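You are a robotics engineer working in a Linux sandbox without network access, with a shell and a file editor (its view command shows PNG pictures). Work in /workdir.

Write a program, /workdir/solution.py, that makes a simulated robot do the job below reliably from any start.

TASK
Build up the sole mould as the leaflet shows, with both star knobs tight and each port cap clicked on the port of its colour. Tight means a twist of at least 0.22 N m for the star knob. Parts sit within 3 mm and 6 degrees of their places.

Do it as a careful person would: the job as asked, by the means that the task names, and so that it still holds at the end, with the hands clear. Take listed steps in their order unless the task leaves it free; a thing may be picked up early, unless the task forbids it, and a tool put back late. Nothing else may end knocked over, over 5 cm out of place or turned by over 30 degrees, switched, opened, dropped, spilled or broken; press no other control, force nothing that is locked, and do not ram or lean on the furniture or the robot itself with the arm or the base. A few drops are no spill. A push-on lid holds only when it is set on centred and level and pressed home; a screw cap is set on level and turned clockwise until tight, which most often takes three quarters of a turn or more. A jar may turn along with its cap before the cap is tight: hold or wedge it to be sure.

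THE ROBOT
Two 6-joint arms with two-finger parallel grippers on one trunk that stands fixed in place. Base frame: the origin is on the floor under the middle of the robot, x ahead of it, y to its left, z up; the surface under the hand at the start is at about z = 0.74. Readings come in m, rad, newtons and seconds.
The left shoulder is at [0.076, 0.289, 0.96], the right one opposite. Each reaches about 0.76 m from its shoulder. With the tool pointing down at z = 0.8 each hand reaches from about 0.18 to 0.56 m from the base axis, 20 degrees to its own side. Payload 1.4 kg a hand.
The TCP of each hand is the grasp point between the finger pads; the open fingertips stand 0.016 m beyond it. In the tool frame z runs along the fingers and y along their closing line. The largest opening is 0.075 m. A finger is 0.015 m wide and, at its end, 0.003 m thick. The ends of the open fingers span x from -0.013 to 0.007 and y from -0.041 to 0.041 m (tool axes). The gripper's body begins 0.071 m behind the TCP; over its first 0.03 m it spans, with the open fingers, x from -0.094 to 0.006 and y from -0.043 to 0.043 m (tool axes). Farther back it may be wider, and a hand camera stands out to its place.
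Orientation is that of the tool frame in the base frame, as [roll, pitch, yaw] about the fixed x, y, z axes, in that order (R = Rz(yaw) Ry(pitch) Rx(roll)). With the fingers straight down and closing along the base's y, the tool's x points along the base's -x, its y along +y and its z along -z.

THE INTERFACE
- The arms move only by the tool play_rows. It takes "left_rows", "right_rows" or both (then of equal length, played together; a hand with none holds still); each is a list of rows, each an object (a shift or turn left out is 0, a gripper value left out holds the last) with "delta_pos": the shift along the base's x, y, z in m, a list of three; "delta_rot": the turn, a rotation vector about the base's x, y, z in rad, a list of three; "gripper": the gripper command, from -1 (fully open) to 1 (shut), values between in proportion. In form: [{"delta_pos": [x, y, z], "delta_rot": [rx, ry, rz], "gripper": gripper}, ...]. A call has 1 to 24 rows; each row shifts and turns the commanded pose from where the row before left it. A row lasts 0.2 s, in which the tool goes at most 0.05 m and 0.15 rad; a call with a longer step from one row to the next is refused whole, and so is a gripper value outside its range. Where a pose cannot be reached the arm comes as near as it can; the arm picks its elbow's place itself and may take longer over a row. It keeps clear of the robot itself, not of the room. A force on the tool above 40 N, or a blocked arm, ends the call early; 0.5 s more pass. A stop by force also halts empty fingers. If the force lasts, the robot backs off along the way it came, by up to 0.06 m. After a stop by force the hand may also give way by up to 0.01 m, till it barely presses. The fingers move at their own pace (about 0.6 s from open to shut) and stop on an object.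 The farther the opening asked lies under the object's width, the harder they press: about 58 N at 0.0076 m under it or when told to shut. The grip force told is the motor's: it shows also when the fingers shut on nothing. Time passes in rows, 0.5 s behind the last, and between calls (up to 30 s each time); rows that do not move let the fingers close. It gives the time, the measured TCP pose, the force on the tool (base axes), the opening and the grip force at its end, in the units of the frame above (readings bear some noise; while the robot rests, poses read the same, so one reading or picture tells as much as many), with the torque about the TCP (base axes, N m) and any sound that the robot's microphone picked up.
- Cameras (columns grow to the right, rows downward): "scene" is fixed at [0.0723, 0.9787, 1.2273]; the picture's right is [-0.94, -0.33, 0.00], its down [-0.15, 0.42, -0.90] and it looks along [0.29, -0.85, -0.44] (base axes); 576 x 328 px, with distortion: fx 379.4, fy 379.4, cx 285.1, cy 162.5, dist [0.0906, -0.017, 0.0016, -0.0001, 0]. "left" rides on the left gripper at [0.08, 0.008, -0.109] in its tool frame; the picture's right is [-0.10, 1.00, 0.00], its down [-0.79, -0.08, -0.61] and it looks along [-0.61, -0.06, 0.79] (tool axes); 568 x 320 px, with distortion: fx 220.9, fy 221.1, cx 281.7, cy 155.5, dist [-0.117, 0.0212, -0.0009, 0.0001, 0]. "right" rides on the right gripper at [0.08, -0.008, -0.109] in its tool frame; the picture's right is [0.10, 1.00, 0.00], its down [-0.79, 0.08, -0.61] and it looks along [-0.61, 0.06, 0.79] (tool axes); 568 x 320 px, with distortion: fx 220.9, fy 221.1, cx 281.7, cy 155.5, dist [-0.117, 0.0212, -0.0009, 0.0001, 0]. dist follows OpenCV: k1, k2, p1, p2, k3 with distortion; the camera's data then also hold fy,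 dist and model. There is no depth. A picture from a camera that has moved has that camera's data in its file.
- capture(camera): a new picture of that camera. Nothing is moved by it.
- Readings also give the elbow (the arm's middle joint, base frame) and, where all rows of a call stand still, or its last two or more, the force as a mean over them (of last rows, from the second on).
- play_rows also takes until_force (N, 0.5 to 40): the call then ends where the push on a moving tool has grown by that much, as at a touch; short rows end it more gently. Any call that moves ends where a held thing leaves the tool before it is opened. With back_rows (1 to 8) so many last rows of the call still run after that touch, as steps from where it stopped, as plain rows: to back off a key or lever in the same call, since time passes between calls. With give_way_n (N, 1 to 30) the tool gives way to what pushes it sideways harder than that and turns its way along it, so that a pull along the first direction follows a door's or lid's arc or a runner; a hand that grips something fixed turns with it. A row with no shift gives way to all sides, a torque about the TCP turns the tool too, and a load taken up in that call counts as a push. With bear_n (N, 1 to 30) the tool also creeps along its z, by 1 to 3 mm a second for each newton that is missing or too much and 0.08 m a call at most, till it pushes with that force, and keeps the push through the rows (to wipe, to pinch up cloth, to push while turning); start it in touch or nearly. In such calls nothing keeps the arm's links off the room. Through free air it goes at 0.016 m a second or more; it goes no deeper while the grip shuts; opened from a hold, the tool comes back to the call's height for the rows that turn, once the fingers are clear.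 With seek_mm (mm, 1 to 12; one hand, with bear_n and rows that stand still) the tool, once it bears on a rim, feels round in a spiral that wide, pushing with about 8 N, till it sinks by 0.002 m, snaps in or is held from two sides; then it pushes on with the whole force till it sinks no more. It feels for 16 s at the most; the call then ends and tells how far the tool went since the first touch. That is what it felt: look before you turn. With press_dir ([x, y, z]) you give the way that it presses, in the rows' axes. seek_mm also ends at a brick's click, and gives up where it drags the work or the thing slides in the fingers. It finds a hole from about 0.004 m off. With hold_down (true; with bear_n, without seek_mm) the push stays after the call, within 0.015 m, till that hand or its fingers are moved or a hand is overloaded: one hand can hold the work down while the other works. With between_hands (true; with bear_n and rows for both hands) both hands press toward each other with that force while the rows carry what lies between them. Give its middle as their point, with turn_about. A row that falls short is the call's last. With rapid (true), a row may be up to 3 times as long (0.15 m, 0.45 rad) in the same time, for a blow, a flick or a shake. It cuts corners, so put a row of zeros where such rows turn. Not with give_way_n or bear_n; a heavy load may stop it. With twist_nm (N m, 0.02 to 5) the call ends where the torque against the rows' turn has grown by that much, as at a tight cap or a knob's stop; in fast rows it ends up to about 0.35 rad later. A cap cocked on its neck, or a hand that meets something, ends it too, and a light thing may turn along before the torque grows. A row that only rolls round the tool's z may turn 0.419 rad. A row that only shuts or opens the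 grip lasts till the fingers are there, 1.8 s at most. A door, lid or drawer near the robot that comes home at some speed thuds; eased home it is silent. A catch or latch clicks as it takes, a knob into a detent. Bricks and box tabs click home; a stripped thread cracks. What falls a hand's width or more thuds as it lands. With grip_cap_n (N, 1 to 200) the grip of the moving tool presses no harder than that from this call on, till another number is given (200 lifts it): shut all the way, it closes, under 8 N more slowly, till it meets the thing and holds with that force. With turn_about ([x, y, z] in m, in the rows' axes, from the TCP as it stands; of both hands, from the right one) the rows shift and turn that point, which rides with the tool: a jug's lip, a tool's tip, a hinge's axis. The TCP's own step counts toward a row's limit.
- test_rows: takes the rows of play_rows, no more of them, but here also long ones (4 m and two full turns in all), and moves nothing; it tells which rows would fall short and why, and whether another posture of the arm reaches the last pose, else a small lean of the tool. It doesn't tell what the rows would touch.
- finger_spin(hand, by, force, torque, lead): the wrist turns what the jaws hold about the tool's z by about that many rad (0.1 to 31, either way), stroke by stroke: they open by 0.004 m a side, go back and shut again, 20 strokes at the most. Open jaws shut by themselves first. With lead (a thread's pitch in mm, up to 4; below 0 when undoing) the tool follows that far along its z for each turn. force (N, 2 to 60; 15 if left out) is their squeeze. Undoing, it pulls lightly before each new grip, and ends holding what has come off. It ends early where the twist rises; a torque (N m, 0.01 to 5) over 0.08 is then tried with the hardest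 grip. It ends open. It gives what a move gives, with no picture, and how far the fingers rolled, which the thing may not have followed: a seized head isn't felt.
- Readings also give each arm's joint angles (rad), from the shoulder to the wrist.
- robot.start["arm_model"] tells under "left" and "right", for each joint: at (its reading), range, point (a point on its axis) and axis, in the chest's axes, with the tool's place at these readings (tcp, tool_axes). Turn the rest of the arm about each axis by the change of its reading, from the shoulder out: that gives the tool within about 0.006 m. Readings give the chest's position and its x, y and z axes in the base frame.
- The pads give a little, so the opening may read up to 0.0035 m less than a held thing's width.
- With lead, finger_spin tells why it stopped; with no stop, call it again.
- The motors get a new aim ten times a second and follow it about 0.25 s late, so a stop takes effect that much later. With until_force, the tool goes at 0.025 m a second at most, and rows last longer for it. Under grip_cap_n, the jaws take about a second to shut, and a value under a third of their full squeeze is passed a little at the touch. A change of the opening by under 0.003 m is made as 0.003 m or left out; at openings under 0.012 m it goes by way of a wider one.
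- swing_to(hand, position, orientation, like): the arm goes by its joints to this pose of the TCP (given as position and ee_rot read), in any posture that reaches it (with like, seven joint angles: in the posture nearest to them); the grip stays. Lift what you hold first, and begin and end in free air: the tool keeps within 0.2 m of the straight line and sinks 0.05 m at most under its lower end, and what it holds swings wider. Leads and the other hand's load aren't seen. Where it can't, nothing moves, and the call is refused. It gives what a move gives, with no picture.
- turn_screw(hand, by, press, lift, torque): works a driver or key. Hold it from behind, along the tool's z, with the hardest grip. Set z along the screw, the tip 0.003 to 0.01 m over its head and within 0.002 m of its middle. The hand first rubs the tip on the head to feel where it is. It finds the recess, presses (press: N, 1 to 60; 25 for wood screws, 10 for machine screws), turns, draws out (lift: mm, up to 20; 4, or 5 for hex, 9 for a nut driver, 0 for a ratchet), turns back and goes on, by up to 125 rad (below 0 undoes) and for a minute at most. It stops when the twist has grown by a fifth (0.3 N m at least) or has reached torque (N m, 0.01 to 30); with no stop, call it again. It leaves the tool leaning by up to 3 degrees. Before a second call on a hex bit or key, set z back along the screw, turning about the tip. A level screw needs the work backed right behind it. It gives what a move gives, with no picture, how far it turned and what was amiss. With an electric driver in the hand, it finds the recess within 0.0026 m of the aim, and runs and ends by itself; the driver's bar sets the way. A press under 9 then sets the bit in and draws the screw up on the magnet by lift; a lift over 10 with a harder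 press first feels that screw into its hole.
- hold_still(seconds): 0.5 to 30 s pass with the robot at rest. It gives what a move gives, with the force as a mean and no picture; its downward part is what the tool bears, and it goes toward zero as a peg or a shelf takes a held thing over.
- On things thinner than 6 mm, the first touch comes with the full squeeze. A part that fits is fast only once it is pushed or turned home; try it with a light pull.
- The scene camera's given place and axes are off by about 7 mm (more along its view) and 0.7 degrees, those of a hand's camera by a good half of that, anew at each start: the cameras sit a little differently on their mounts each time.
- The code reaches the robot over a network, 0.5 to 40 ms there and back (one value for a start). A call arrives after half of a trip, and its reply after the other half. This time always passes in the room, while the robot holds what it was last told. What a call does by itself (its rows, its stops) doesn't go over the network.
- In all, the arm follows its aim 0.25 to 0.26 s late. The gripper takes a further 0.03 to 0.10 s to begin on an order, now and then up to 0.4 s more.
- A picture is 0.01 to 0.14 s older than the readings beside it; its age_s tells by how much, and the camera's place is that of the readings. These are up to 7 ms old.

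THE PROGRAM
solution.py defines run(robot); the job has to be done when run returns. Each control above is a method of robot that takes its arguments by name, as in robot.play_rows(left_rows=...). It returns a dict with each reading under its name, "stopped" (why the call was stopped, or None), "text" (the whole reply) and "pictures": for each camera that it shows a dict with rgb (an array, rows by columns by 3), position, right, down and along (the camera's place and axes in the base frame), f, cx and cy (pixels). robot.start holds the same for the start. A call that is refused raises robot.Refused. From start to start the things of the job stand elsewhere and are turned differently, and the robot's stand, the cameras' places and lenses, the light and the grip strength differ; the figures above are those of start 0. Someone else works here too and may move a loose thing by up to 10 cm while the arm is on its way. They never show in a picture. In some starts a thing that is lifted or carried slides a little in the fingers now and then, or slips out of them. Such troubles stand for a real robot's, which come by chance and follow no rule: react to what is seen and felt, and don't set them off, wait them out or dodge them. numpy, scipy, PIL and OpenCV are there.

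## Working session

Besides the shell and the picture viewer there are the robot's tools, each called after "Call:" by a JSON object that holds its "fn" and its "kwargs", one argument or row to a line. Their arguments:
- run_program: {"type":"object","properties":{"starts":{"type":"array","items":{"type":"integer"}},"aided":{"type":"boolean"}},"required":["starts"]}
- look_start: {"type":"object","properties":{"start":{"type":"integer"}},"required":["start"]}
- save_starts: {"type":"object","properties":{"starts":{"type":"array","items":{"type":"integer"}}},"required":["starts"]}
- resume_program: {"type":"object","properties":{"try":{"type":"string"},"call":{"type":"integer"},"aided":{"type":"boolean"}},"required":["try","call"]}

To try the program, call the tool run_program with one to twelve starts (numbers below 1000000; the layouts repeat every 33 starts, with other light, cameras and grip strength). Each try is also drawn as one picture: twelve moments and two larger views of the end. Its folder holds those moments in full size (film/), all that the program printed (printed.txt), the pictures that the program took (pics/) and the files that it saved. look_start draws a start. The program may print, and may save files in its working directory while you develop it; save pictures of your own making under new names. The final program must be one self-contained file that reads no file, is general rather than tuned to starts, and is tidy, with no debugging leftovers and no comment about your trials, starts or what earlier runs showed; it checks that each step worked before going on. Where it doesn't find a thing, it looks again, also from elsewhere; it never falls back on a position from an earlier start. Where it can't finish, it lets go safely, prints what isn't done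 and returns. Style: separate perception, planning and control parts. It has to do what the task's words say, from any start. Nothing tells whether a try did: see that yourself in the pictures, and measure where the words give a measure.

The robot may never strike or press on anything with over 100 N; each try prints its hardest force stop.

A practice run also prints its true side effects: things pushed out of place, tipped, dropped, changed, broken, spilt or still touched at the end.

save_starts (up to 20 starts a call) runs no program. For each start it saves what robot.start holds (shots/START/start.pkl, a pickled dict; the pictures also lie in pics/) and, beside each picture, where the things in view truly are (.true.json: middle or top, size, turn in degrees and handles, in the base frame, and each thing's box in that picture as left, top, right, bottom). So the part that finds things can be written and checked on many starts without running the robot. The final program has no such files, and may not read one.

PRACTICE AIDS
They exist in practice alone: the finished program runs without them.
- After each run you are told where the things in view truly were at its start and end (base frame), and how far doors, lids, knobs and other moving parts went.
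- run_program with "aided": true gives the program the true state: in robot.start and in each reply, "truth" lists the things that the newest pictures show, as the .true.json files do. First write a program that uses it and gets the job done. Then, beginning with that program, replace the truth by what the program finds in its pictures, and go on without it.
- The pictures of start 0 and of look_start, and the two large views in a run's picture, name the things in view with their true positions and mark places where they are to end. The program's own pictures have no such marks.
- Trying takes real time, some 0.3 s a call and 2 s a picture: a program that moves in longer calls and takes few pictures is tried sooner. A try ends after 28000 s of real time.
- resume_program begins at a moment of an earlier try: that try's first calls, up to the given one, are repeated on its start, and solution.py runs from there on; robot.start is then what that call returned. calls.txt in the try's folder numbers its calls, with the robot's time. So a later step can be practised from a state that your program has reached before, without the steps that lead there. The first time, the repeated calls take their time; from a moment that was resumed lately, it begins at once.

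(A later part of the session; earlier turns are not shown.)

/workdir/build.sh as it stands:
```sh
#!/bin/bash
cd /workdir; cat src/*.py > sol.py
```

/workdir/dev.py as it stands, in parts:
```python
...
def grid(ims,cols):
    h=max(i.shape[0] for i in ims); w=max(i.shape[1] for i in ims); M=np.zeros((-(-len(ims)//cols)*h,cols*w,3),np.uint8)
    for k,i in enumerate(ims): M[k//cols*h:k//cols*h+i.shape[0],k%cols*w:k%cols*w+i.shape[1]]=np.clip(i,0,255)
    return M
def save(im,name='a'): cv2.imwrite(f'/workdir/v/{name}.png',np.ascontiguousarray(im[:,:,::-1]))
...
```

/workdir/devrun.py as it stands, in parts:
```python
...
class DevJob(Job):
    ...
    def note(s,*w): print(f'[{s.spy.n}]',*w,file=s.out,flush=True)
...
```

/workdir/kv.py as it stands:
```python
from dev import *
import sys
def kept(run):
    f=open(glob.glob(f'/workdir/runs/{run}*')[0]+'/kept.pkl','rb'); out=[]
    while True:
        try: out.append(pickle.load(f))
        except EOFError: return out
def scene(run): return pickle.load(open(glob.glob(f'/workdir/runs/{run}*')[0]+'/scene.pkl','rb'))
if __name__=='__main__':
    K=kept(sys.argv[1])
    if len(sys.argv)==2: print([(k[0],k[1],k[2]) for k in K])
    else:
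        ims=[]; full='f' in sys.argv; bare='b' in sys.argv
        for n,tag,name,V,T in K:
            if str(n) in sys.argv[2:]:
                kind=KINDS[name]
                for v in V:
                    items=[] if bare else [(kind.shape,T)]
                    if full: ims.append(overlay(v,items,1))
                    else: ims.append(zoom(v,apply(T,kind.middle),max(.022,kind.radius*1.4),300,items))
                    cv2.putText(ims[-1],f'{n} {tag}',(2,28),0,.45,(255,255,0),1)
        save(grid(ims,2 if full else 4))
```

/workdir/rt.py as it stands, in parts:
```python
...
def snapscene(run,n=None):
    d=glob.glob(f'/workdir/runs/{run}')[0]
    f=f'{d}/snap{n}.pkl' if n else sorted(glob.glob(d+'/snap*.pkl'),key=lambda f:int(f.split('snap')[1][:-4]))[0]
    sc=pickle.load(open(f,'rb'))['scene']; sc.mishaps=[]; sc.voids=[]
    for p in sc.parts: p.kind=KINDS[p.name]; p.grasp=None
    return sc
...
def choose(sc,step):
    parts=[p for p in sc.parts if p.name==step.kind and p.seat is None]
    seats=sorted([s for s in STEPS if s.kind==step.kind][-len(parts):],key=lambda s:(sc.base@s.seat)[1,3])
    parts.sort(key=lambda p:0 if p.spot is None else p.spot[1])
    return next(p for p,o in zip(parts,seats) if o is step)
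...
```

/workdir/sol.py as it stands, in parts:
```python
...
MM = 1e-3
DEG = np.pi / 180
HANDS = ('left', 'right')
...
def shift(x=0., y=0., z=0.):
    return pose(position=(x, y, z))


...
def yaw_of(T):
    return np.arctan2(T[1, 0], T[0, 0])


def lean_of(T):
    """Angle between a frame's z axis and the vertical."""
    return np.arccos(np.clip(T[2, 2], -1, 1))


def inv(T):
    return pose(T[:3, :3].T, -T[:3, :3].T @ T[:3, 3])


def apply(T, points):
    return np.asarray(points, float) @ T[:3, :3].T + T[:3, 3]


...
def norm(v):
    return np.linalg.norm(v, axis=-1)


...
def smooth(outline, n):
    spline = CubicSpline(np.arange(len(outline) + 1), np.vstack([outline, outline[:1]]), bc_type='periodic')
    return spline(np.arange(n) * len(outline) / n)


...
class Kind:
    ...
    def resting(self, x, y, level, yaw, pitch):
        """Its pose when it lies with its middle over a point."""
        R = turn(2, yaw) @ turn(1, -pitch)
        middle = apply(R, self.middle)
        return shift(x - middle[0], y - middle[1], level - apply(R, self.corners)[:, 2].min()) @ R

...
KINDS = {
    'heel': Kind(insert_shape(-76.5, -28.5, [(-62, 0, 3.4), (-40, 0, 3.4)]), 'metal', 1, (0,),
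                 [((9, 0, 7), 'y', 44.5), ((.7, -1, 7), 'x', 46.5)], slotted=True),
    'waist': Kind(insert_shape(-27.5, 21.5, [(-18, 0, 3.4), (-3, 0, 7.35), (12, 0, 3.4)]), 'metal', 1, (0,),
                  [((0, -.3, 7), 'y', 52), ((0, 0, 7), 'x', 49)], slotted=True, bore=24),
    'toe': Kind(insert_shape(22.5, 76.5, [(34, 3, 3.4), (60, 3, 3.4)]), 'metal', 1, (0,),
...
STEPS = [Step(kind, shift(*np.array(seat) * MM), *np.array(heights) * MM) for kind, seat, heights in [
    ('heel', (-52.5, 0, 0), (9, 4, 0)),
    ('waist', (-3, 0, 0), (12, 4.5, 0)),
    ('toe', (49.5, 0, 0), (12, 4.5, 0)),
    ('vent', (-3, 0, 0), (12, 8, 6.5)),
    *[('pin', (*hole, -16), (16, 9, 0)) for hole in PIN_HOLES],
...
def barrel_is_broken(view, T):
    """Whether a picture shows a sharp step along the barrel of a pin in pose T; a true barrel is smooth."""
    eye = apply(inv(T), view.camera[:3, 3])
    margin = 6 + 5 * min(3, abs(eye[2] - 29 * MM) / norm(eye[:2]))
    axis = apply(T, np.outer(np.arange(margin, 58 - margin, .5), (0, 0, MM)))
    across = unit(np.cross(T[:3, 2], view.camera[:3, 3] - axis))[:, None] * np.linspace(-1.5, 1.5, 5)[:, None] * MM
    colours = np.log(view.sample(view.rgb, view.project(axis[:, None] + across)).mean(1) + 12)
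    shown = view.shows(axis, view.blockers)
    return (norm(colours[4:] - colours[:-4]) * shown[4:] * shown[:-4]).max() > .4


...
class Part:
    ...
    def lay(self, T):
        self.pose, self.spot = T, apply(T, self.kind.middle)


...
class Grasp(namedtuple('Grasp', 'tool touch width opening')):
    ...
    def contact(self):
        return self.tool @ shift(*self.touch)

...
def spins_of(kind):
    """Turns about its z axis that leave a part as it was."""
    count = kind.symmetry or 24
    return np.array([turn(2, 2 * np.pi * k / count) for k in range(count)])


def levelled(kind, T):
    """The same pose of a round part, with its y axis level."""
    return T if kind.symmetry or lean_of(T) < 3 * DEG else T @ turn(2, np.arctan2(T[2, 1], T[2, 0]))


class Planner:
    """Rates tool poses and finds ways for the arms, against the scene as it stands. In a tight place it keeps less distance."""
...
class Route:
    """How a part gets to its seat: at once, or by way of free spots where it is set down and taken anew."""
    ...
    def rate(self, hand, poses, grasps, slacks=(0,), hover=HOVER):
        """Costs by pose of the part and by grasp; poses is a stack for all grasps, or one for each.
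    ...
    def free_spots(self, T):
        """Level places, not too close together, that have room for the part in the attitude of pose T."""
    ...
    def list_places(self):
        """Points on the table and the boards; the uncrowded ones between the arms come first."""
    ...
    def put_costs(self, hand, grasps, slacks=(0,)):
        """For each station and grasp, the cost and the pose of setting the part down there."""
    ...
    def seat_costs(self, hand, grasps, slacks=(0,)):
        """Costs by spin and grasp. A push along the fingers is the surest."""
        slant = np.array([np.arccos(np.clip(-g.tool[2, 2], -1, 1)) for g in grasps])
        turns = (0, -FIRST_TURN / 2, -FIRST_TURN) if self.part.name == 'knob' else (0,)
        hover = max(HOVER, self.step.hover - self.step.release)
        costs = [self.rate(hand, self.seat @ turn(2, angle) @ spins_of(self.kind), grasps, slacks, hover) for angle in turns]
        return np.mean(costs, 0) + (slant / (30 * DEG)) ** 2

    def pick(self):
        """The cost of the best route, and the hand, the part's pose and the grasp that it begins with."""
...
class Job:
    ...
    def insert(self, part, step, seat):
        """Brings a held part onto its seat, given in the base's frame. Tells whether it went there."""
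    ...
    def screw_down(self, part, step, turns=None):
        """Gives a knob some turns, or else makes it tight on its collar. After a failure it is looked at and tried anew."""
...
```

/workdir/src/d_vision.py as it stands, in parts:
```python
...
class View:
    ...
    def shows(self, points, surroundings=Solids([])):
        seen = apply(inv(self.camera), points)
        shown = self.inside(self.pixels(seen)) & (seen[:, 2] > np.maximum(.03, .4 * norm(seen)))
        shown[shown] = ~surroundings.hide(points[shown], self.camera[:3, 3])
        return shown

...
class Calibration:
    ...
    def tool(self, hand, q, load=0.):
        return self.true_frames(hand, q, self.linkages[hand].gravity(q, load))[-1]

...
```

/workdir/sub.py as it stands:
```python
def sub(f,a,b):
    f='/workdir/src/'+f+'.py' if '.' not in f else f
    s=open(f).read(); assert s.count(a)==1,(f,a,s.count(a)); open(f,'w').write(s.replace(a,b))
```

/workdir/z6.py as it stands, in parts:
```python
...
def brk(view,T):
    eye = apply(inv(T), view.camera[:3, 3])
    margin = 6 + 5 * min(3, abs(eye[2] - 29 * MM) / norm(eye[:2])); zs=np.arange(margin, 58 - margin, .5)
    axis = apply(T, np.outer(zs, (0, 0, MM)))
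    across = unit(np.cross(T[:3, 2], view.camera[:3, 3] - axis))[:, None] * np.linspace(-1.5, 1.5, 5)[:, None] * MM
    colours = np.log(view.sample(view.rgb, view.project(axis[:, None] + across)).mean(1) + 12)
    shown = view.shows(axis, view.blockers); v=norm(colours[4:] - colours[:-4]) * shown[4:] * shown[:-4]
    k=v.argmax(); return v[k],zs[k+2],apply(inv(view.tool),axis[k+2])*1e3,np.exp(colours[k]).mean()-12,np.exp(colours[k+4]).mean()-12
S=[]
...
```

```bash
cd /workdir; python - <<'E'
from sub import sub
sub('e_scene','''    """Whether a picture shows a sharp step along the barrel of a pin in pose T; a true barrel is smooth."""''','''    """Whether a picture shows a sharp step along a held pin in pose T; away from the fingers a true barrel is smooth."""''')
sub('e_scene',"""    shown = view.shows(axis, view.blockers)
    return (norm""","""    shown = view.shows(axis, view.blockers) & (norm(axis - view.tool[:3, 3]) > 18 * MM)
    return (norm""")
E
./build.sh; grep -n "def from_tool" -A8 src/d_vision.py; cat > z7.py <<'E'
from rt import *
sc=scene('032_start17')
for p in sc.parts: p.kind=KINDS[p.name]; p.grasp=None
part=[p for p in sc.parts if p.name=='pin' and p.loose and lean_of(p.pose)>1][0]; sc.mishaps=[]
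print(apply(inv(sc.base),part.spot)*1e3,(inv(sc.base)@part.pose)[:3,2],part.spot*1e3,yaw_of(sc.base)/DEG)
for tight in (0,1):
    r=Route(Planner(sc,part,tight),part,STEPS[4]); t=time.time()
    poses = levelled(r.kind, part.pose) @ spins_of(r.kind)
    first = {h: r.rate(h, poses, r.grasps) for h in HANDS}
    print([ (h,np.isfinite(first[h]).sum(),first[h].min()) for h in HANDS]); c,h,T,g=r.pick(); print(c,h,time.time()-t,len(r.stations))
    for h in HANDS:
        ok=np.isfinite(first[h]).any(0)
        print(h,[(round(r.grasps[k].contact[2,3]*1e3),round(np.arccos(-r.grasps[k].tool[2,2])/DEG),round(first[h][:,k].min(),1),round(r.holding[h][k],1)) for k in np.flatnonzero(ok)][:20])
E
python z7.py
```

```text
32:    def from_tool(self):
33-        """The same view with the tool frame in the place of the base frame."""
34-        view, back = copy.copy(self), inv(self.tool)
35-        view.tool, view.camera, view.blockers = np.eye(4), back @ self.camera, self.blockers.placed(back)
36-        return view
37-
38-    def project(self, points):
39-        return self.pixels(apply(inv(self.camera), points))
40-
[-55.7 -42.3   4.8] [1. 0. 0.] [487.1 199.  766.8] -91.3399877528761
[('left', np.int64(25), np.float64(0.3336342721447601)), ('right', np.int64(0), np.float64(inf))]
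inf left 4.980321168899536 13
left [(34, 90, np.float64(5.7), np.float64(inf)), (34, 82, np.float64(6.0), np.float64(inf)), (34, 82, np.float64(5.8), np.float64(inf)), (34, 90, np.float64(5.7), np.float64(inf)), (34, 90, np.float64(5.7), np.float64(inf)), (34, 98, np.float64(6.0), np.float64(inf)), (34, 98, np.float64(5.8), np.float64(inf)), (34, 105, np.float64(6.1), np.float64(inf)), (44, 97, np.float64(5.8), np.float64(inf)), (44, 90, np.float64(5.7), np.float64(inf)), (44, 90, np.float64(5.7), np.float64(inf)), (44, 82, np.float64(6.0), np.float64(inf)), (44, 82, np.float64(5.8), np.float64(inf)), (44, 90, np.float64(5.7), np.float64(inf)), (44, 98, np.float64(6.0), np.float64(inf)), (29, 90, np.float64(0.3), np.float64(inf)), (29, 90, np.float64(0.9), np.float64(inf)), (29, 90, np.float64(0.3), np.float64(inf)), (29, 90, np.float64(0.9), np.float64(inf)), (29, 90, np.float64(0.3), np.float64(inf))]
right []
[('left', np.int64(39), np.float64(0.16192480573538462)), ('right', np.int64(0), np.float64(inf))]
inf left 4.975945472717285 13
left [(34, 97, np.float64(0.7), np.float64(inf)), (34, 90, np.float64(0.2), np.float64(inf)), (34, 90, np.float64(0.2), np.float64(inf)), (34, 82, np.float64(1.0), np.float64(inf)), (34, 82, np.float64(0.5), np.float64(inf)), (34, 75, np.float64(1.1), np.float64(inf)), (34, 82, np.float64(0.6), np.float64(inf)), (34, 90, np.float64(0.2), np.float64(inf)), (34, 90, np.float64(0.2), np.float64(inf)), (34, 98, np.float64(1.0), np.float64(inf)), (34, 98, np.float64(0.5), np.float64(inf)), (34, 105, np.float64(1.1), np.float64(inf)), (44, 97, np.float64(0.6), np.float64(inf)), (44, 90, np.float64(0.2), np.float64(inf)), (44, 90, np.float64(0.2), np.float64(inf)), (44, 82, np.float64(0.9), np.float64(inf)), (44, 82, np.float64(0.5), np.float64(inf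)), (44, 75, np.float64(1.1), np.float64(inf)), (44, 82, np.float64(0.6), np.float64(inf)), (44, 90, np.float64(0.2), np.float64(inf))]
right []
```

```bash
cd /workdir; cat >> z7.py <<'E'
for v,s in r.stations: print(np.round(np.array(s)*1e3).tolist())
poses = [shift(*spot) @ variants for variants, spots in r.stations for spot in spots]
take = {h: np.array([r.rate(h, T, r.grasps).min(0) for T in poses]) for h in HANDS}
put = {h: r.put_costs(h, r.grasps)[0] for h in HANDS}
for h in HANDS: print(h,'take',take[h].min(1),'put',put[h].min(1),'seat',r.seat_costs(h,r.grasps).min())
print(r.onward)
E
python z7.py | tail -22
```

```text
right []
[[350.0, -30.0, 748.0], [350.0, 30.0, 740.0], [410.0, -50.0, 748.0], [310.0, 80.0, 740.0], [390.0, 80.0, 740.0], [350.0, -90.0, 748.0], [350.0, 130.0, 740.0], [470.0, -50.0, 748.0]]
[[350.0, 30.0, 740.0], [380.0, -40.0, 748.0], [390.0, 80.0, 740.0], [380.0, -100.0, 748.0]]
[[350.0, 30.0, 740.0], [380.0, -60.0, 748.0], [390.0, 80.0, 740.0], [440.0, -60.0, 748.0]]
[[350.0, 30.0, 740.0], [370.0, -70.0, 748.0], [390.0, 80.0, 740.0], [330.0, 90.0, 740.0]]
[[350.0, 30.0, 740.0], [350.0, -60.0, 748.0], [310.0, 80.0, 740.0], [390.0, 80.0, 740.0]]
[[350.0, 30.0, 740.0], [370.0, -60.0, 748.0], [390.0, 80.0, 740.0], [330.0, 90.0, 740.0]]
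[[350.0, 30.0, 740.0], [380.0, -50.0, 748.0], [390.0, 80.0, 740.0], [380.0, -110.0, 748.0]]
[[350.0, 30.0, 740.0], [380.0, -40.0, 748.0], [390.0, 80.0, 740.0], [380.0, -100.0, 748.0]]
[[350.0, 30.0, 740.0], [380.0, -60.0, 748.0], [390.0, 80.0, 740.0], [440.0, -60.0, 748.0]]
[[350.0, 30.0, 740.0], [370.0, -70.0, 748.0], [390.0, 80.0, 740.0], [330.0, 90.0, 740.0]]
[[350.0, 30.0, 740.0], [350.0, -60.0, 748.0], [310.0, 80.0, 740.0], [390.0, 80.0, 740.0]]
[[350.0, 30.0, 740.0], [370.0, -60.0, 748.0], [390.0, 80.0, 740.0], [330.0, 90.0, 740.0]]
[[350.0, 30.0, 740.0], [380.0, -50.0, 748.0], [390.0, 80.0, 740.0], [380.0, -110.0, 748.0]]
left take [0.  0.  0.1 0.  0.  0.  0.  0.6 0.1 0.2 0.1 1.1 0.1 0.1 0.1 1.9 0.1 0.1 0.1 0.1 0.1 0.3 0.1 0.1 0.1 0.1 0.1 0.1 0.1 0.1 0.1 1.2 0.1 0.4 0.1 1.5 0.1 0.1 0.1 2.2 0.1 0.1 0.1 0.1 0.1 0.1 0.1 0.1 0.1
 0.1 0.1 0.1 0.1 0.1 0.1 1. ] put [0.  0.  0.1 0.  0.  0.  0.  0.6 0.1 0.2 0.1 1.1 0.1 0.1 0.1 1.9 0.1 0.1 0.1 0.1 0.1 0.3 0.1 0.1 0.1 0.1 0.1 0.1 0.1 0.1 0.1 1.2 0.1 0.4 0.1 1.6 0.1 0.1 0.1 2.2 0.1 0.1 0.1 0.1 0.1 0.1 0.1 0.1 0.1
 0.1 0.1 0.1 0.1 0.1 0.1 1. ] seat 0.0
right take [0.  0.  0.  0.  0.1 0.  0.2 0.  0.1 0.1 0.8 0.1 0.1 0.1 0.2 0.1 0.1 0.1 0.5 0.1 0.1 0.1 0.1 0.8 0.1 0.1 0.1 0.1 0.1 0.1 0.5 0.1 0.1 0.1 0.9 0.1 0.1 0.1 0.2 0.1 0.1 0.1 0.5 0.1 0.1 0.1 0.1 1.  0.1
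 0.1 0.2 0.1 0.1 0.1 0.4 0.1] put [0.  0.  0.  0.  0.1 0.  0.2 0.  0.1 0.1 0.8 0.1 0.1 0.1 0.2 0.1 0.1 0.1 0.5 0.1 0.1 0.1 0.1 0.8 0.1 0.1 0.1 0.1 0.1 0.1 0.5 0.1 0.1 0.1 0.9 0.1 0.1 0.1 0.2 0.1 0.1 0.1 0.5 0.1 0.1 0.1 0.1 1.  0.1
 0.1 0.2 0.1 0.1 0.1 0.4 0.1] seat 5.956890433190883
[6.  6.  6.2 6.  6.  6.  6.  7.7 inf inf inf inf inf inf inf inf inf inf inf inf inf inf inf inf inf inf inf inf inf inf inf inf inf inf inf inf inf inf inf inf inf inf inf inf inf inf inf inf inf
 inf inf inf inf inf inf inf]
```

```bash
cd /workdir; grep -l "inspect pin.*lean \(8[5-9]\|9[0-9]\)" runs/*/log.txt | tr '\n' ' '; grep -n "FINGER" -B1 -A3 src/b_robot.py | head -70; cat >> z7.py <<'E'
k=20
for h in ['left']:
    c=r.rate(h,poses[k],r.grasps).min(0); s=r.seat_costs(h,r.grasps).min(0)
    print([(round(g.contact[2,3]*1e3),round(np.arccos(-g.tool[2,2])/DEG),(g.touch*1e3).round().tolist(),round(float(a),1),round(float(b),1)) for g,a,b in zip(r.grasps,c,s) if np.isfinite(a) and np.arccos(-g.tool[2,2])/DEG<80])
E
python z7.py | tail -1
```

```text
runs/021_start1/log.txt runs/026_start14/log.txt runs/026_start9/log.txt runs/029_start19/log.txt runs/029_start9/log.txt runs/032_start17/log.txt 72-# Sections of a finger in the tool frame: z, back x, front x, thickness (mm).
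73:FINGER = np.array([(15.7, -4.4, 6.5, 2.8), (8.2, -11.4, 6.9, 4.2), (0, -18.4, 7, 5.5), (-10, -27, 7, 7.6),
74-                   (-20, -37, 7.3, 10.7), (-32, -49, 7.3, 15.9), (-45, -63, 7, 21.7), (-57, -97, 7, 24.4),
75-                   (-71, -97, 7, 24.4)])
76-PALM = box(-94, 8, -50, 50), -105, -66
--
84-        for a, b in ((0, 3), (3, 6), (6, 7), (7, 8)):
85:            shape.solid([(x, side * (half + t), z) for z, back, front, thick in FINGER[[a, b]]
86-                         for x in (back, front) for t in (0, thick)])
87-        outer = [(6.9, 3.1, 14), (6.8, 4.6, 6), (7.2, 5.8, -2), (6.5, 7.6, -10), (7.4, 10.7, -20),
88-                 (7.3, 15.9, -32), (7, 21.7, -45)]
--
100-    for z in (15.7, 12, 8, 4, 0, -5, -10, -16, -23, -30, -37, -45, -51, -57, -68):
101:        back, front, thick = (np.interp(-z, -FINGER[:, 0], FINGER[:, k]) for k in (1, 2, 3))
102-        corners = [(back, 0), (front, 0), (front, thick), (back, thick * (1 if z < -50 else .6))]
103-        section = np.vstack([corners, along(corners, 14)[0]]) + (0, width / MM / 2)
104-        points += [(x, side * y, z) for x, y in section for side in (-1, 1)]
[(34, 75, [0.0, 0.0, 13.0], 1.1, inf), (44, 75, [0.0, 0.0, 13.0], 1.1, inf)]
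```

```bash
cd /workdir; for r in 026_start14 026_start9 029_start19 029_start9; do echo == $r; grep -A9 -m1 "inspect pin.*lean \(8[5-9]\|9[0-9]\)" runs/$r/log.txt | sed 's/  */ /g' | cut -c1-130; done; grep -n "TOUCHES" src_old*/f_planning.py | grep "="| head; grep -n "room = " -A2 src_old3/f_planning.py | head -5
```

```text
== 026_start14
[361] inspect pin ['0.46', '0.49'] paint 0.98 ends 0.0 lean 90 [ 10.8 -8.7 -10.7]
[364] inspect pin ['0.64', '0.64'] paint 0.98 ends 0.0 lean 0 [ 0.1 0. -0.5]
[364] pin left cost 1.7 tilt 22 touch [0. 0. 3.]
[367] before 0.83 paint 0.95 [ 0.5 -0.4 0.1 -0. 0. -0. ]
[370] at grasp [ 0. 0.1 0.5 -0.1 -0.3 -0.1]
[371] width 0.009 0.01
[373] in hand 0.87 p0.56 e0.0 [ 0.5 -0.1 0.1 0.1 -0.3 -0.2] base None
[373] true-est (tool axes) [ 3. -0.9 -1.1] tilt 1 est 0.7
[376] in hand 0.64 p0.91 e0.0 [-0.4 -0. -0.4 0. 0.3 -0.1] base [-0.5 0.6 -0.2 0. 0.1 -0. ]
[376] true-est (tool axes) [-0.7 -1.7 -0.5] tilt 0 est 0.3
== 026_start9
[460] inspect pin ['0.43', '0.20'] paint 0.66 ends 0.0 lean 90 [-4.9 8.8 1. ]
[462] inspect pin ['0.41', '0.13'] paint 0.77 ends 0.0 lean 90 [-5.1 9.2 0.5]
[465] inspect pin ['0.36', '0.10'] paint 0.80 ends 0.0 lean 90 [-5.3 9.2 0.5]
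[477] inspect pin ['0.42'] paint 0.30 ends 0.0 lean 90 [-2.5 0.6 -0. ]
[537] inspect pin ['0.32', '0.31'] paint 0.69 ends 0.0 lean 90 [-0.7 0.6 0.1]
[598] inspect pin ['0.34', '0.08'] paint 0.00 ends 0.0 lean 90 [ 6.8 -11.2 0.2]
[598] Traceback (most recent call last):
 File "/workdir/devrun.py", line 64, in full
 try: stage()
 ~~~~~^^
== 029_start19
[479] inspect pin ['0.53', '0.19'] paint 0.99 ends 0.0 lean 90 [ -6. -4.6 -24. ]
[483] inspect pin ['0.46', '0.24'] paint 0.99 ends 0.0 lean 90 [ -5.8 1.9 -24.1]
[487] inspect pin ['0.44', '0.19'] paint 0.99 ends 0.0 lean 90 [ -6.2 1.4 -24.1]
[509] inspect pin ['0.21', '0.66'] paint 0.97 ends 0.0 lean 91 [1.1 0.2 0. ]
[509] no way to take the pin to its seat
[516] inspect pin ['0.57', '0.68'] paint 0.97 ends 0.0 lean 90 [ 0.8 -0.6 -0.7]
[516] no way to take the pin to its seat
[524] inspect pin ['0.69', '0.47'] paint 0.98 ends 0.0 lean 90 [-2.2 1. 0.8]
[524] no way to take the pin to its seat
[530] inspect pin ['0.53', '0.65'] paint 0.98 ends 0.0 lean 90 [0. 0.3 0.3]
== 029_start9
[444] inspect pin ['0.32', '0.16'] paint 0.98 ends 0.0 lean 90 [ 6.9 -3.8 -10.1]
[451] inspect pin [] None
[459] inspect pin ['0.19'] paint 0.75 ends 0.0 lean 90 [-5.6 11.1 8.1]
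[484] inspect pin ['0.35'] paint 0.98 ends 0.0 lean 90 [-0.9 -7.9 3. ]
[489] inspect pin ['0.25'] paint 0.99 ends 0.0 lean 90 [ 0.1 -8. 2.5]
[496] inspect pin [] None
[503] inspect pin [] None
[511] inspect pin [] None
[519] inspect pin ['0.08'] paint 0.16 ends 0.0 lean 90 [ 9.1 5.5 -4.1]
[621] inspect pin ['0.17'] paint 0.88 ends 0.0 lean 59 [ 0.3 -1. 0.1]
src_old2/f_planning.py:14:TOUCHES = np.array([(0, 0, 3), (0, 0, 8), (0, 0, 11), (0, 0, 13), (3, 0, 13)]) * MM
src_old3/f_planning.py:15:TOUCHES = np.array([(0, 0, 3), (0, 0, 8), (0, 0, 11), (0, 0, 13), (3, 0, 13)]) * MM
src_old4/f_planning.py:17:TOUCHES = np.array([(0, 0, 3), (0, 0, 8), (0, 0, 11), (0, 0, 13), (3, 0, 13)]) * MM
src_old5/f_planning.py:17:TOUCHES = np.array([(0, 0, 3), (0, 0, 8), (0, 0, 11), (0, 0, 13), (3, 0, 13)]) * MM
90:            room = relief.clearance(flat_tools[ok], points) - least
91-            cost[ok] += np.where(room > 0, np.maximum(1 - room / ease, 0) ** 2, np.inf)
92-        return cost.reshape(tools.shape[:-2])
--
118:            room = self.room(hand, np.vstack([np.linspace(a, b, 3 + int(norm(b - a) / .06)) for a, b in zip(across, across[1:])]), points)
```

```bash
cd /workdir; python - <<'E'
from sub import sub
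sub('f_planning',"(0, 0, 13), (3, 0, 13)]) * MM","(0, 0, 13), (3, 0, 13), (-2, 0, 13)]) * MM")
sub('f_planning',"tilt < 58 * DEG","tilt < 61 * DEG")
E
./build.sh; python z7.py | tail -1;  cat > z8.py <<'E'
from rt import *
# every kind, every rest, at some places: route cost
for run in sys.argv[1:]:
  for k,step in enumerate(STEPS):
    if step.kind in('heel','waist','toe','outer ring','inner ring','plate','blue cap') or k in (5,6,13,15): continue
    fs=sorted(glob.glob(f'runs/{run}/snap*.pkl'),key=lambda f:int(f.split('snap')[1][:-4]))
    for f in fs:
        sc=snapscene(run,int(f.split('snap')[1][:-4]))
        if sum(p.seat is not None for p in sc.parts)==k: break
    part=choose(sc,step); kind=part.kind; o=[]; t=time.time()
    r=Route(Planner(sc,part),part,step); r.list_places(); spot=r.free_spots(kind.resting(0,0,0,0,0))[1]
    for pitch in kind.rests:
        part.lay(kind.resting(*spot,.7,pitch))
        for tight in (0,1):
            c,h,T,g=Route(Planner(sc,part,tight),part,step).pick()
            if np.isfinite(c): break
        o.append(f'{pitch/DEG:.0f}:{c:.1f}{"T"*tight}')
    print(run,k,step.kind,*o,round(time.time()-t),flush=True)
E
python z8.py 032_start28 032_start30
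```

```text
[6.  6.  6.2 6.  6.  6.  6.  7.7]
032_start28 3 vent 0:1.0 90:8.0 180:14.4 12
032_start28 4 pin 0:0.0 90:9.2 2
032_start28 7 pin 0:0.0 90:9.2 2
032_start28 11 sprue 0:0.5 50:2.1 90:7.0 180:12.4 10
032_start28 12 collar 0:1.4 90:7.9 2
032_start28 14 knob 0:1.5 58:2.5 90:7.6 180:13.6 7
032_start28 16 red cap 0:1.6 90:8.4 180:14.8 10
032_start30 3 vent 0:1.0 90:7.9 180:14.4 12
032_start30 4 pin 0:0.8 90:9.1 2
032_start30 7 pin 0:0.0 90:9.0 2
032_start30 11 sprue 0:0.5 50:2.3 90:6.8 180:12.4 9
032_start30 12 collar 0:3.5 90:6.8 2
032_start30 14 knob 0:2.7 58:4.3 90:7.2 180:14.1 7
032_start30 16 red cap 0:3.3 90:10.0 180:16.4 15Traceback (most recent call last):
  File "/workdir/z7.py", line 22, in <module>
    c=r.rate(h,poses[k],r.grasps).min(0); s=r.seat_costs(h,r.grasps).min(0)
               ~~~~~^^^
IndexError: list index out of range
```

```bash
cd /workdir; sed -i '/^k=20/,$d' z7.py; python z7.py | grep -A0 "left [0-9]" ; grep -n "" runs/032_start28/calls.txt | sed -n '1336,1342p;1362,1366p' | cut -c1-300; awk -F'[][]' '$2>=1290 && $2<=1392' runs/032_start28/log.txt | cut -c1-150; awk '$1>=1339 && $1<=1390' runs/032_start28/texts.txt | cut -c1-150 | grep -v "rows', 1)\] None"
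```

```text
15.802912401035487 left 6.484509706497192 13
--
11.060440483926804 left 1.9119255542755127 1
1336:1336 1716.8 s play_rows
1337:1337 1717.5 s play_rows
1338:1338 1718.3 s play_rows
1339:1339 1718.3 s capture
1340:1340 1719.5 s play_rows
1341:1341 1720.2 s play_rows
1342:1342 1721.7 s play_rows
1362:1362 1760.1 s play_rows
1363:1363 1761.7 s play_rows
1364:1364 1764.6 s play_rows
1365:1365 1765.3 s play_rows
1366:1366 1766.1 s play_rows
[1292]   stroke 123 False 0.0324 0.09
[1300]   stroke 124 False 0.032 -0.06
[1306]   stroke 123 False 0.032 0.03
[1314]   stroke 124 False 0.0324 0.09
[1323]   stroke 123 False 0.0328 0.08
[1332]   stroke 74 True 0.0328 -0.08
[1335] knob True 0.5
[1343]   stroke 184 False 0.0324 0.1
[1352]   stroke 185 False 0.032 0.12
[1360]   stroke 99 True 0.032 -0.02
[1363] knob True 0.7
[1373]   stroke 1 True 0.0328 0.08
[1376] knob True 0.5
[1386]   stroke 2 True 0.0328 0.04
[1389] knob True 0.7
[1389] snap
[1389] STEP 16 red cap t 1787.2
1340 play_rows [('left_rows', 3)] None F[-0.8, 1.2, 1.6] M[-0.01, 0.02, -0.07] w0.0516 | 
1342 play_rows [('left_rows', 1), ('grip_cap_n', 60)] None F[1.2, -0.3, 0.1] M[0.0, 0.06, 0.01] w0.0324 | 
1343 play_rows [('left_rows', 24), ('twist_nm', 0.5)] None F[2.3, -0.5, 2.1] M[0.15, 0.07, 0.1] w0.0324 | 
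1346 play_rows [('left_rows', 24)] None F[3.4, -0.9, -0.6] M[0.05, 0.05, -0.02] w0.0524 | 
1351 play_rows [('left_rows', 1), ('grip_cap_n', 60)] None F[1.8, -0.5, -0.4] M[0.13, 0.1, -0.02] w0.032 | 
1352 play_rows [('left_rows', 24), ('twist_nm', 0.5)] None F[0.4, -1.8, 0.9] M[0.31, 0.18, 0.12] w0.032 | 
1355 play_rows [('left_rows', 24)] None F[3.3, -1.0, -1.5] M[-0.02, -0.01, -0.07] w0.052 | 
1359 play_rows [('left_rows', 1), ('grip_cap_n', 60)] None F[0.1, 0.6, 1.0] M[-0.02, 0.01, -0.04] w0.0324 | 
1360 play_rows [('left_rows', 24), ('twist_nm', 0.5)] stopped in row 14 (left hand): the torque grew by the amount asked; the commanded pose is now th
1363 play_rows [('left_rows', 5)] None F[1.0, 0.2, -0.7] M[0.03, -0.05, 0.01] w0.052 | 
1364 play_rows [('left_rows', 11)] None F[-9.9, 1.2, -1.9] M[0.03, -0.03, -0.03] w0.052 | 
1368 play_rows [('left_rows', 3)] None F[0.5, 0.4, 0.2] M[-0.06, 0.0, 0.0] w0.052 | 
1372 play_rows [('left_rows', 1), ('grip_cap_n', 60)] None F[-2.0, 0.4, 1.1] M[-0.01, -0.11, 0.05] w0.0328 | 
1373 play_rows [('left_rows', 16), ('twist_nm', 0.5)] stopped in row 2 (left hand): the torque grew by the amount asked; the commanded pose is now the
1376 play_rows [('left_rows', 4)] None F[0.3, 0.3, -0.7] M[-0.03, 0.0, 0.01] w0.0516 | 
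1377 play_rows [('left_rows', 5)] None F[3.5, -0.5, -0.8] M[0.05, 0.02, -0.04] w0.0516 | 
1381 play_rows [('left_rows', 3)] None F[-1.0, 0.4, 0.7] M[0.03, 0.01, 0.0] w0.0516 | 
1385 play_rows [('left_rows', 1), ('grip_cap_n', 60)] None F[-1.3, 0.3, -0.6] M[-0.02, -0.23, 0.0] w0.0328 | 
1386 play_rows [('left_rows', 24), ('twist_nm', 0.5)] stopped in row 3 (left hand): the torque grew by the amount asked; the commanded pose is now the
1389 play_rows [('left_rows', 5)] None F[0.0, -0.5, -0.5] M[-0.01, -0.01, 0.04] w0.0516 | 
1390 play_rows [('left_rows', 7)] None F[-2.6, -2.5, -1.9] M[0.06, -0.02, 0.04] w0.0516 | 
```

```bash
cd /workdir; cat > solution.py <<'E'
import sys; sys.path.insert(0,'/workdir')
from devrun import *
def run(robot):
    job=DevJob(robot,('032_start28',1389)); job.spy.n=1335
    ks=[p for p in job.scene.parts if p.name=='knob']; ks.sort(key=lambda p:p.seat[0,3]); ks[1].seat=shift(z=.0016)@ks[1].seat
    real=robot.play_rows; last=[None]
    def pr(**k):
        r=real(**k); t=robot.capture(camera='scene')['truth']; t=t['things'] if isinstance(t,dict) else t
        s=[(x['centre'],x['tilt']) for x in t if x['name']=='sprue bush']
        job.note('rows',len(k.get('left_rows',[])),s,r['left_position'],r['left_ee_rot']); return r
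    job.spy.play_rows=pr
    for p,s in ((ks[1],STEPS[15]),(ks[0],STEPS[14]),(ks[1],STEPS[15])): job.screw_down(p,s)
E
cat stub.py
```

```text
import sys; sys.path.insert(0,'/workdir')
from devrun import *
def run(robot): full(robot)
```

Call:
{"fn": "resume_program", "kwargs": {
  "try": "runs/032_start28",
  "call": 1335,
  "aided": true
}}

```text
start 28: the program ran to its end; ended at 1781 s after 95 calls; force stops 0; side effects: none; picture: runs/033_start28/film.png
truly, at the start (base frame, m): mould base middle [0.462, 0.253, 0.775], turned -165.0 degrees; outer side ring middle [0.348, 0.58, 0.76], turned -82.0 degrees; inner side ring middle [0.43, 0.593, 0.76], turned -82.0 degrees; core plate middle [0.535, 0.608, 0.774], turned -82.0 degrees; heel insert middle [0.341, 0.018, 0.754], turned 67.0 degrees; waist insert middle [0.362, -0.05, 0.754], turned -90.0 degrees; toe insert middle [0.362, -0.133, 0.754], turned -90.0 degrees; vent plug middle [0.396, 0.104, 0.747], turned -90.0 degrees; guide pin middle [0.565, 0.05, 0.777], turned -90.0 degrees; guide pin middle [0.565, 0.008, 0.777], turned -90.0 degrees; guide pin middle [0.565, -0.034, 0.777], turned -90.0 degrees; guide pin middle [0.565, -0.076, 0.777], turned -90.0 degrees; sprue bush middle [0.527, -0.139, 0.759], turned -13.0 degrees; clamp collar middle [0.435, -0.011, 0.752], turned -10.0 degrees; clamp collar middle [0.518, -0.094, 0.752], turned -159.0 degrees; star knob middle [0.48, 0.071, 0.76], turned -127.0 degrees
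truly, at the end (base frame, m): mould base middle [0.461, 0.253, 0.775], turned -165.0 degrees; outer side ring middle [0.454, 0.28, 0.774], turned -165.0 degrees; inner side ring middle [0.468, 0.226, 0.774], turned -165.0 degrees; core plate middle [0.462, 0.253, 0.801], turned -165.0 degrees; guide pin middle [0.528, 0.315, 0.775], turned -130.0 degrees; guide pin middle [0.373, 0.273, 0.775], turned -178.0 degrees; guide pin middle [0.55, 0.233, 0.775], turned -131.0 degrees; guide pin middle [0.395, 0.191, 0.775], turned -64.0 degrees; sprue bush middle [0.564, 0.147, 0.751], turned 1.0 degrees; clamp collar middle [0.57, 0.282, 0.798], turned 37.0 degrees; clamp collar middle [0.353, 0.224, 0.798], turned -96.0 degrees; star knob middle [0.571, 0.283, 0.814], turned -161.0 degrees; star knob middle [0.352, 0.224, 0.815], turned 146.0 degrees; red port cap middle [0.615, -0.088, 0.749], turned -54.0 degrees; blue port cap middle [0.485, -0.147, 0.757], turned 157.0 degrees; mould parts board middle [0.45, -0.049, 0.751], turned -90.0 degrees
```

```bash
cd /workdir; grep rows runs/033_start28/log.txt | awk '{k=$4 $5 $6 $7; if(k!=p) print; p=k}' | cut -c1-170; grep -v rows runs/033_start28/log.txt
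```

```text
[1335] rows 13 [([0.414, 0.24, 0.798], 0)] [0.3543, 0.2263, 0.8694] [3.089, -0.016, -1.715]
[1336] rows 24 [([0.565, 0.147, 0.751], 179)] [0.3504, 0.2276, 0.8255] [-3.089, 0.014, 1.365]
[1336] rows 2 [([0.564, 0.147, 0.751], 180)] [0.3507, 0.2288, 0.8257] [-3.089, 0.014, 1.372]
[1336]   stroke 185 False 0.0324 0.1
[1336]   stroke 183 False 0.032 0.37
[1336]   stroke 5 True 0.032 -0.21
[1336] knob True 1.0
[1337]   stroke 1 True 0.0324 -0.14
[1337] knob True 0.5
[1338]   stroke 3 True 0.0324 -0.13
[1338] knob True 1.0
```

```bash
cd /workdir; head -14 runs/033_start28/log.txt | cut -c1-150; ls runs/033_start28/pics | head -30; ls runs/033_start28/film; head -12 runs/033_start28/calls.txt; cat pv.py
```

```text
[1335] rows 13 [([0.414, 0.24, 0.798], 0)] [0.3543, 0.2263, 0.8694] [3.089, -0.016, -1.715]
[1335] rows 1 [([0.414, 0.24, 0.798], 0)] [0.3543, 0.2264, 0.8693] [3.089, -0.016, -1.715]
[1336] rows 3 [([0.414, 0.24, 0.798], 0)] [0.3538, 0.2254, 0.833] [3.1, -0.021, -1.722]
[1336] rows 1 [([0.414, 0.24, 0.798], 0)] [0.3539, 0.2247, 0.8272] [3.1, -0.021, -1.722]
[1336] rows 1 [([0.414, 0.24, 0.798], 0)] [0.3539, 0.2242, 0.8268] [3.098, -0.018, -1.721]
[1336] rows 24 [([0.414, 0.24, 0.798], 0)] [0.3503, 0.2267, 0.8251] [-3.091, 0.014, 1.334]
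[1336]   stroke 185 False 0.0324 0.1
[1336] rows 1 [([0.414, 0.24, 0.798], 0)] [0.3502, 0.2267, 0.8252] [-3.093, 0.014, 1.337]
[1336] rows 1 [([0.414, 0.24, 0.798], 0)] [0.3503, 0.2267, 0.8252] [-3.093, 0.014, 1.337]
[1336] rows 24 [([0.414, 0.24, 0.798], 0)] [0.3543, 0.2229, 0.829] [3.093, -0.023, -1.727]
[1336] rows 1 [([0.414, 0.24, 0.798], 0)] [0.3539, 0.2248, 0.8285] [3.092, -0.016, -1.721]
[1336] rows 1 [([0.414, 0.24, 0.798], 0)] [0.3533, 0.2247, 0.8268] [3.096, -0.021, -1.721]
[1336] rows 1 [([0.414, 0.24, 0.798], 0)] [0.3533, 0.2246, 0.8268] [3.096, -0.021, -1.721]
[1336] rows 1 [([0.414, 0.24, 0.798], 0)] [0.3534, 0.2246, 0.8268] [3.096, -0.021, -1.721]
1401_scene.json
1401_scene.png
1403_scene.json
1403_scene.png
1404_left.json
1404_left.png
1406_scene.json
1406_scene.png
1408_scene.json
1408_scene.png
1410_scene.json
1410_scene.png
1412_scene.json
1412_scene.png
1414_scene.json
1414_scene.png
1416_scene.json
1416_scene.png
1418_scene.json
1418_scene.png
1420_scene.json
1420_scene.png
1422_scene.json
1422_scene.png
1424_scene.json
1424_scene.png
1426_scene.json
1426_scene.png
1428_scene.json
1428_scene.png
00_0s.png
01_203s.png
02_935s.png
03_1717s.png
04_1737s.png
05_1751s.png
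06_1761s.png
07_1767s.png
08_1771s.png
09_1774s.png
10_1778s.png
11_1781s.png
1 1.4 s play_rows
2 2.5 s play_rows
3 3.2 s play_rows
4 3.3 s capture
5 4.4 s play_rows
6 5.2 s play_rows
7 5.2 s capture
8 6.3 s play_rows
9 7.1 s play_rows
10 7.1 s capture
11 9.3 s play_rows
12 10.0 s play_rows
from dev import *
import sys
ims=[]
for n in sys.argv[2:]:
    f=(glob.glob(f'runs/{sys.argv[1]}/pics/{int(n)+1}_*.png')+glob.glob(f'runs/{sys.argv[1]}/pics/{n}_*.png'))[0] if n.isdigit() else glob.glob(f'runs/{sys.argv[1]}/film/{n}*')[0]
    im=cv2.imread(f)[:,:,::-1].copy(); im=cv2.resize(im,(480,int(480*im.shape[0]/im.shape[1])),interpolation=cv2.INTER_AREA); cv2.putText(im,f.split('/')[-1],(2,14),0,.45,(255,0,0),1); ims.append(im)
save(grid(ims,3))
```

```bash
cd /workdir; sed -n 14,18p runs/033_start28/log.txt | cut -c1-150; python - <<'E'
from dev import *
ims=[]
for n in (1428,1430,1432,1434):
    im=cv2.imread(f'runs/033_start28/pics/{n}_scene.png')[:,:,::-1]
    ims.append(cv2.resize(im[100:260,190:430],None,fx=2.5,fy=2.5,interpolation=cv2.INTER_CUBIC))
save(grid(ims,2))
E
```

```text
[1336] rows 1 [([0.414, 0.24, 0.798], 0)] [0.3534, 0.2246, 0.8268] [3.096, -0.021, -1.721]
[1336] rows 1 [([0.414, 0.24, 0.798], 0)] [0.3539, 0.2244, 0.8269] [3.096, -0.021, -1.721]
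[1336] rows 24 [([0.565, 0.147, 0.751], 179)] [0.3504, 0.2276, 0.8255] [-3.089, 0.014, 1.365]
[1336]   stroke 183 False 0.032 0.37
[1336] rows 2 [([0.564, 0.147, 0.751], 180)] [0.3507, 0.2288, 0.8257] [-3.089, 0.014, 1.372]
```

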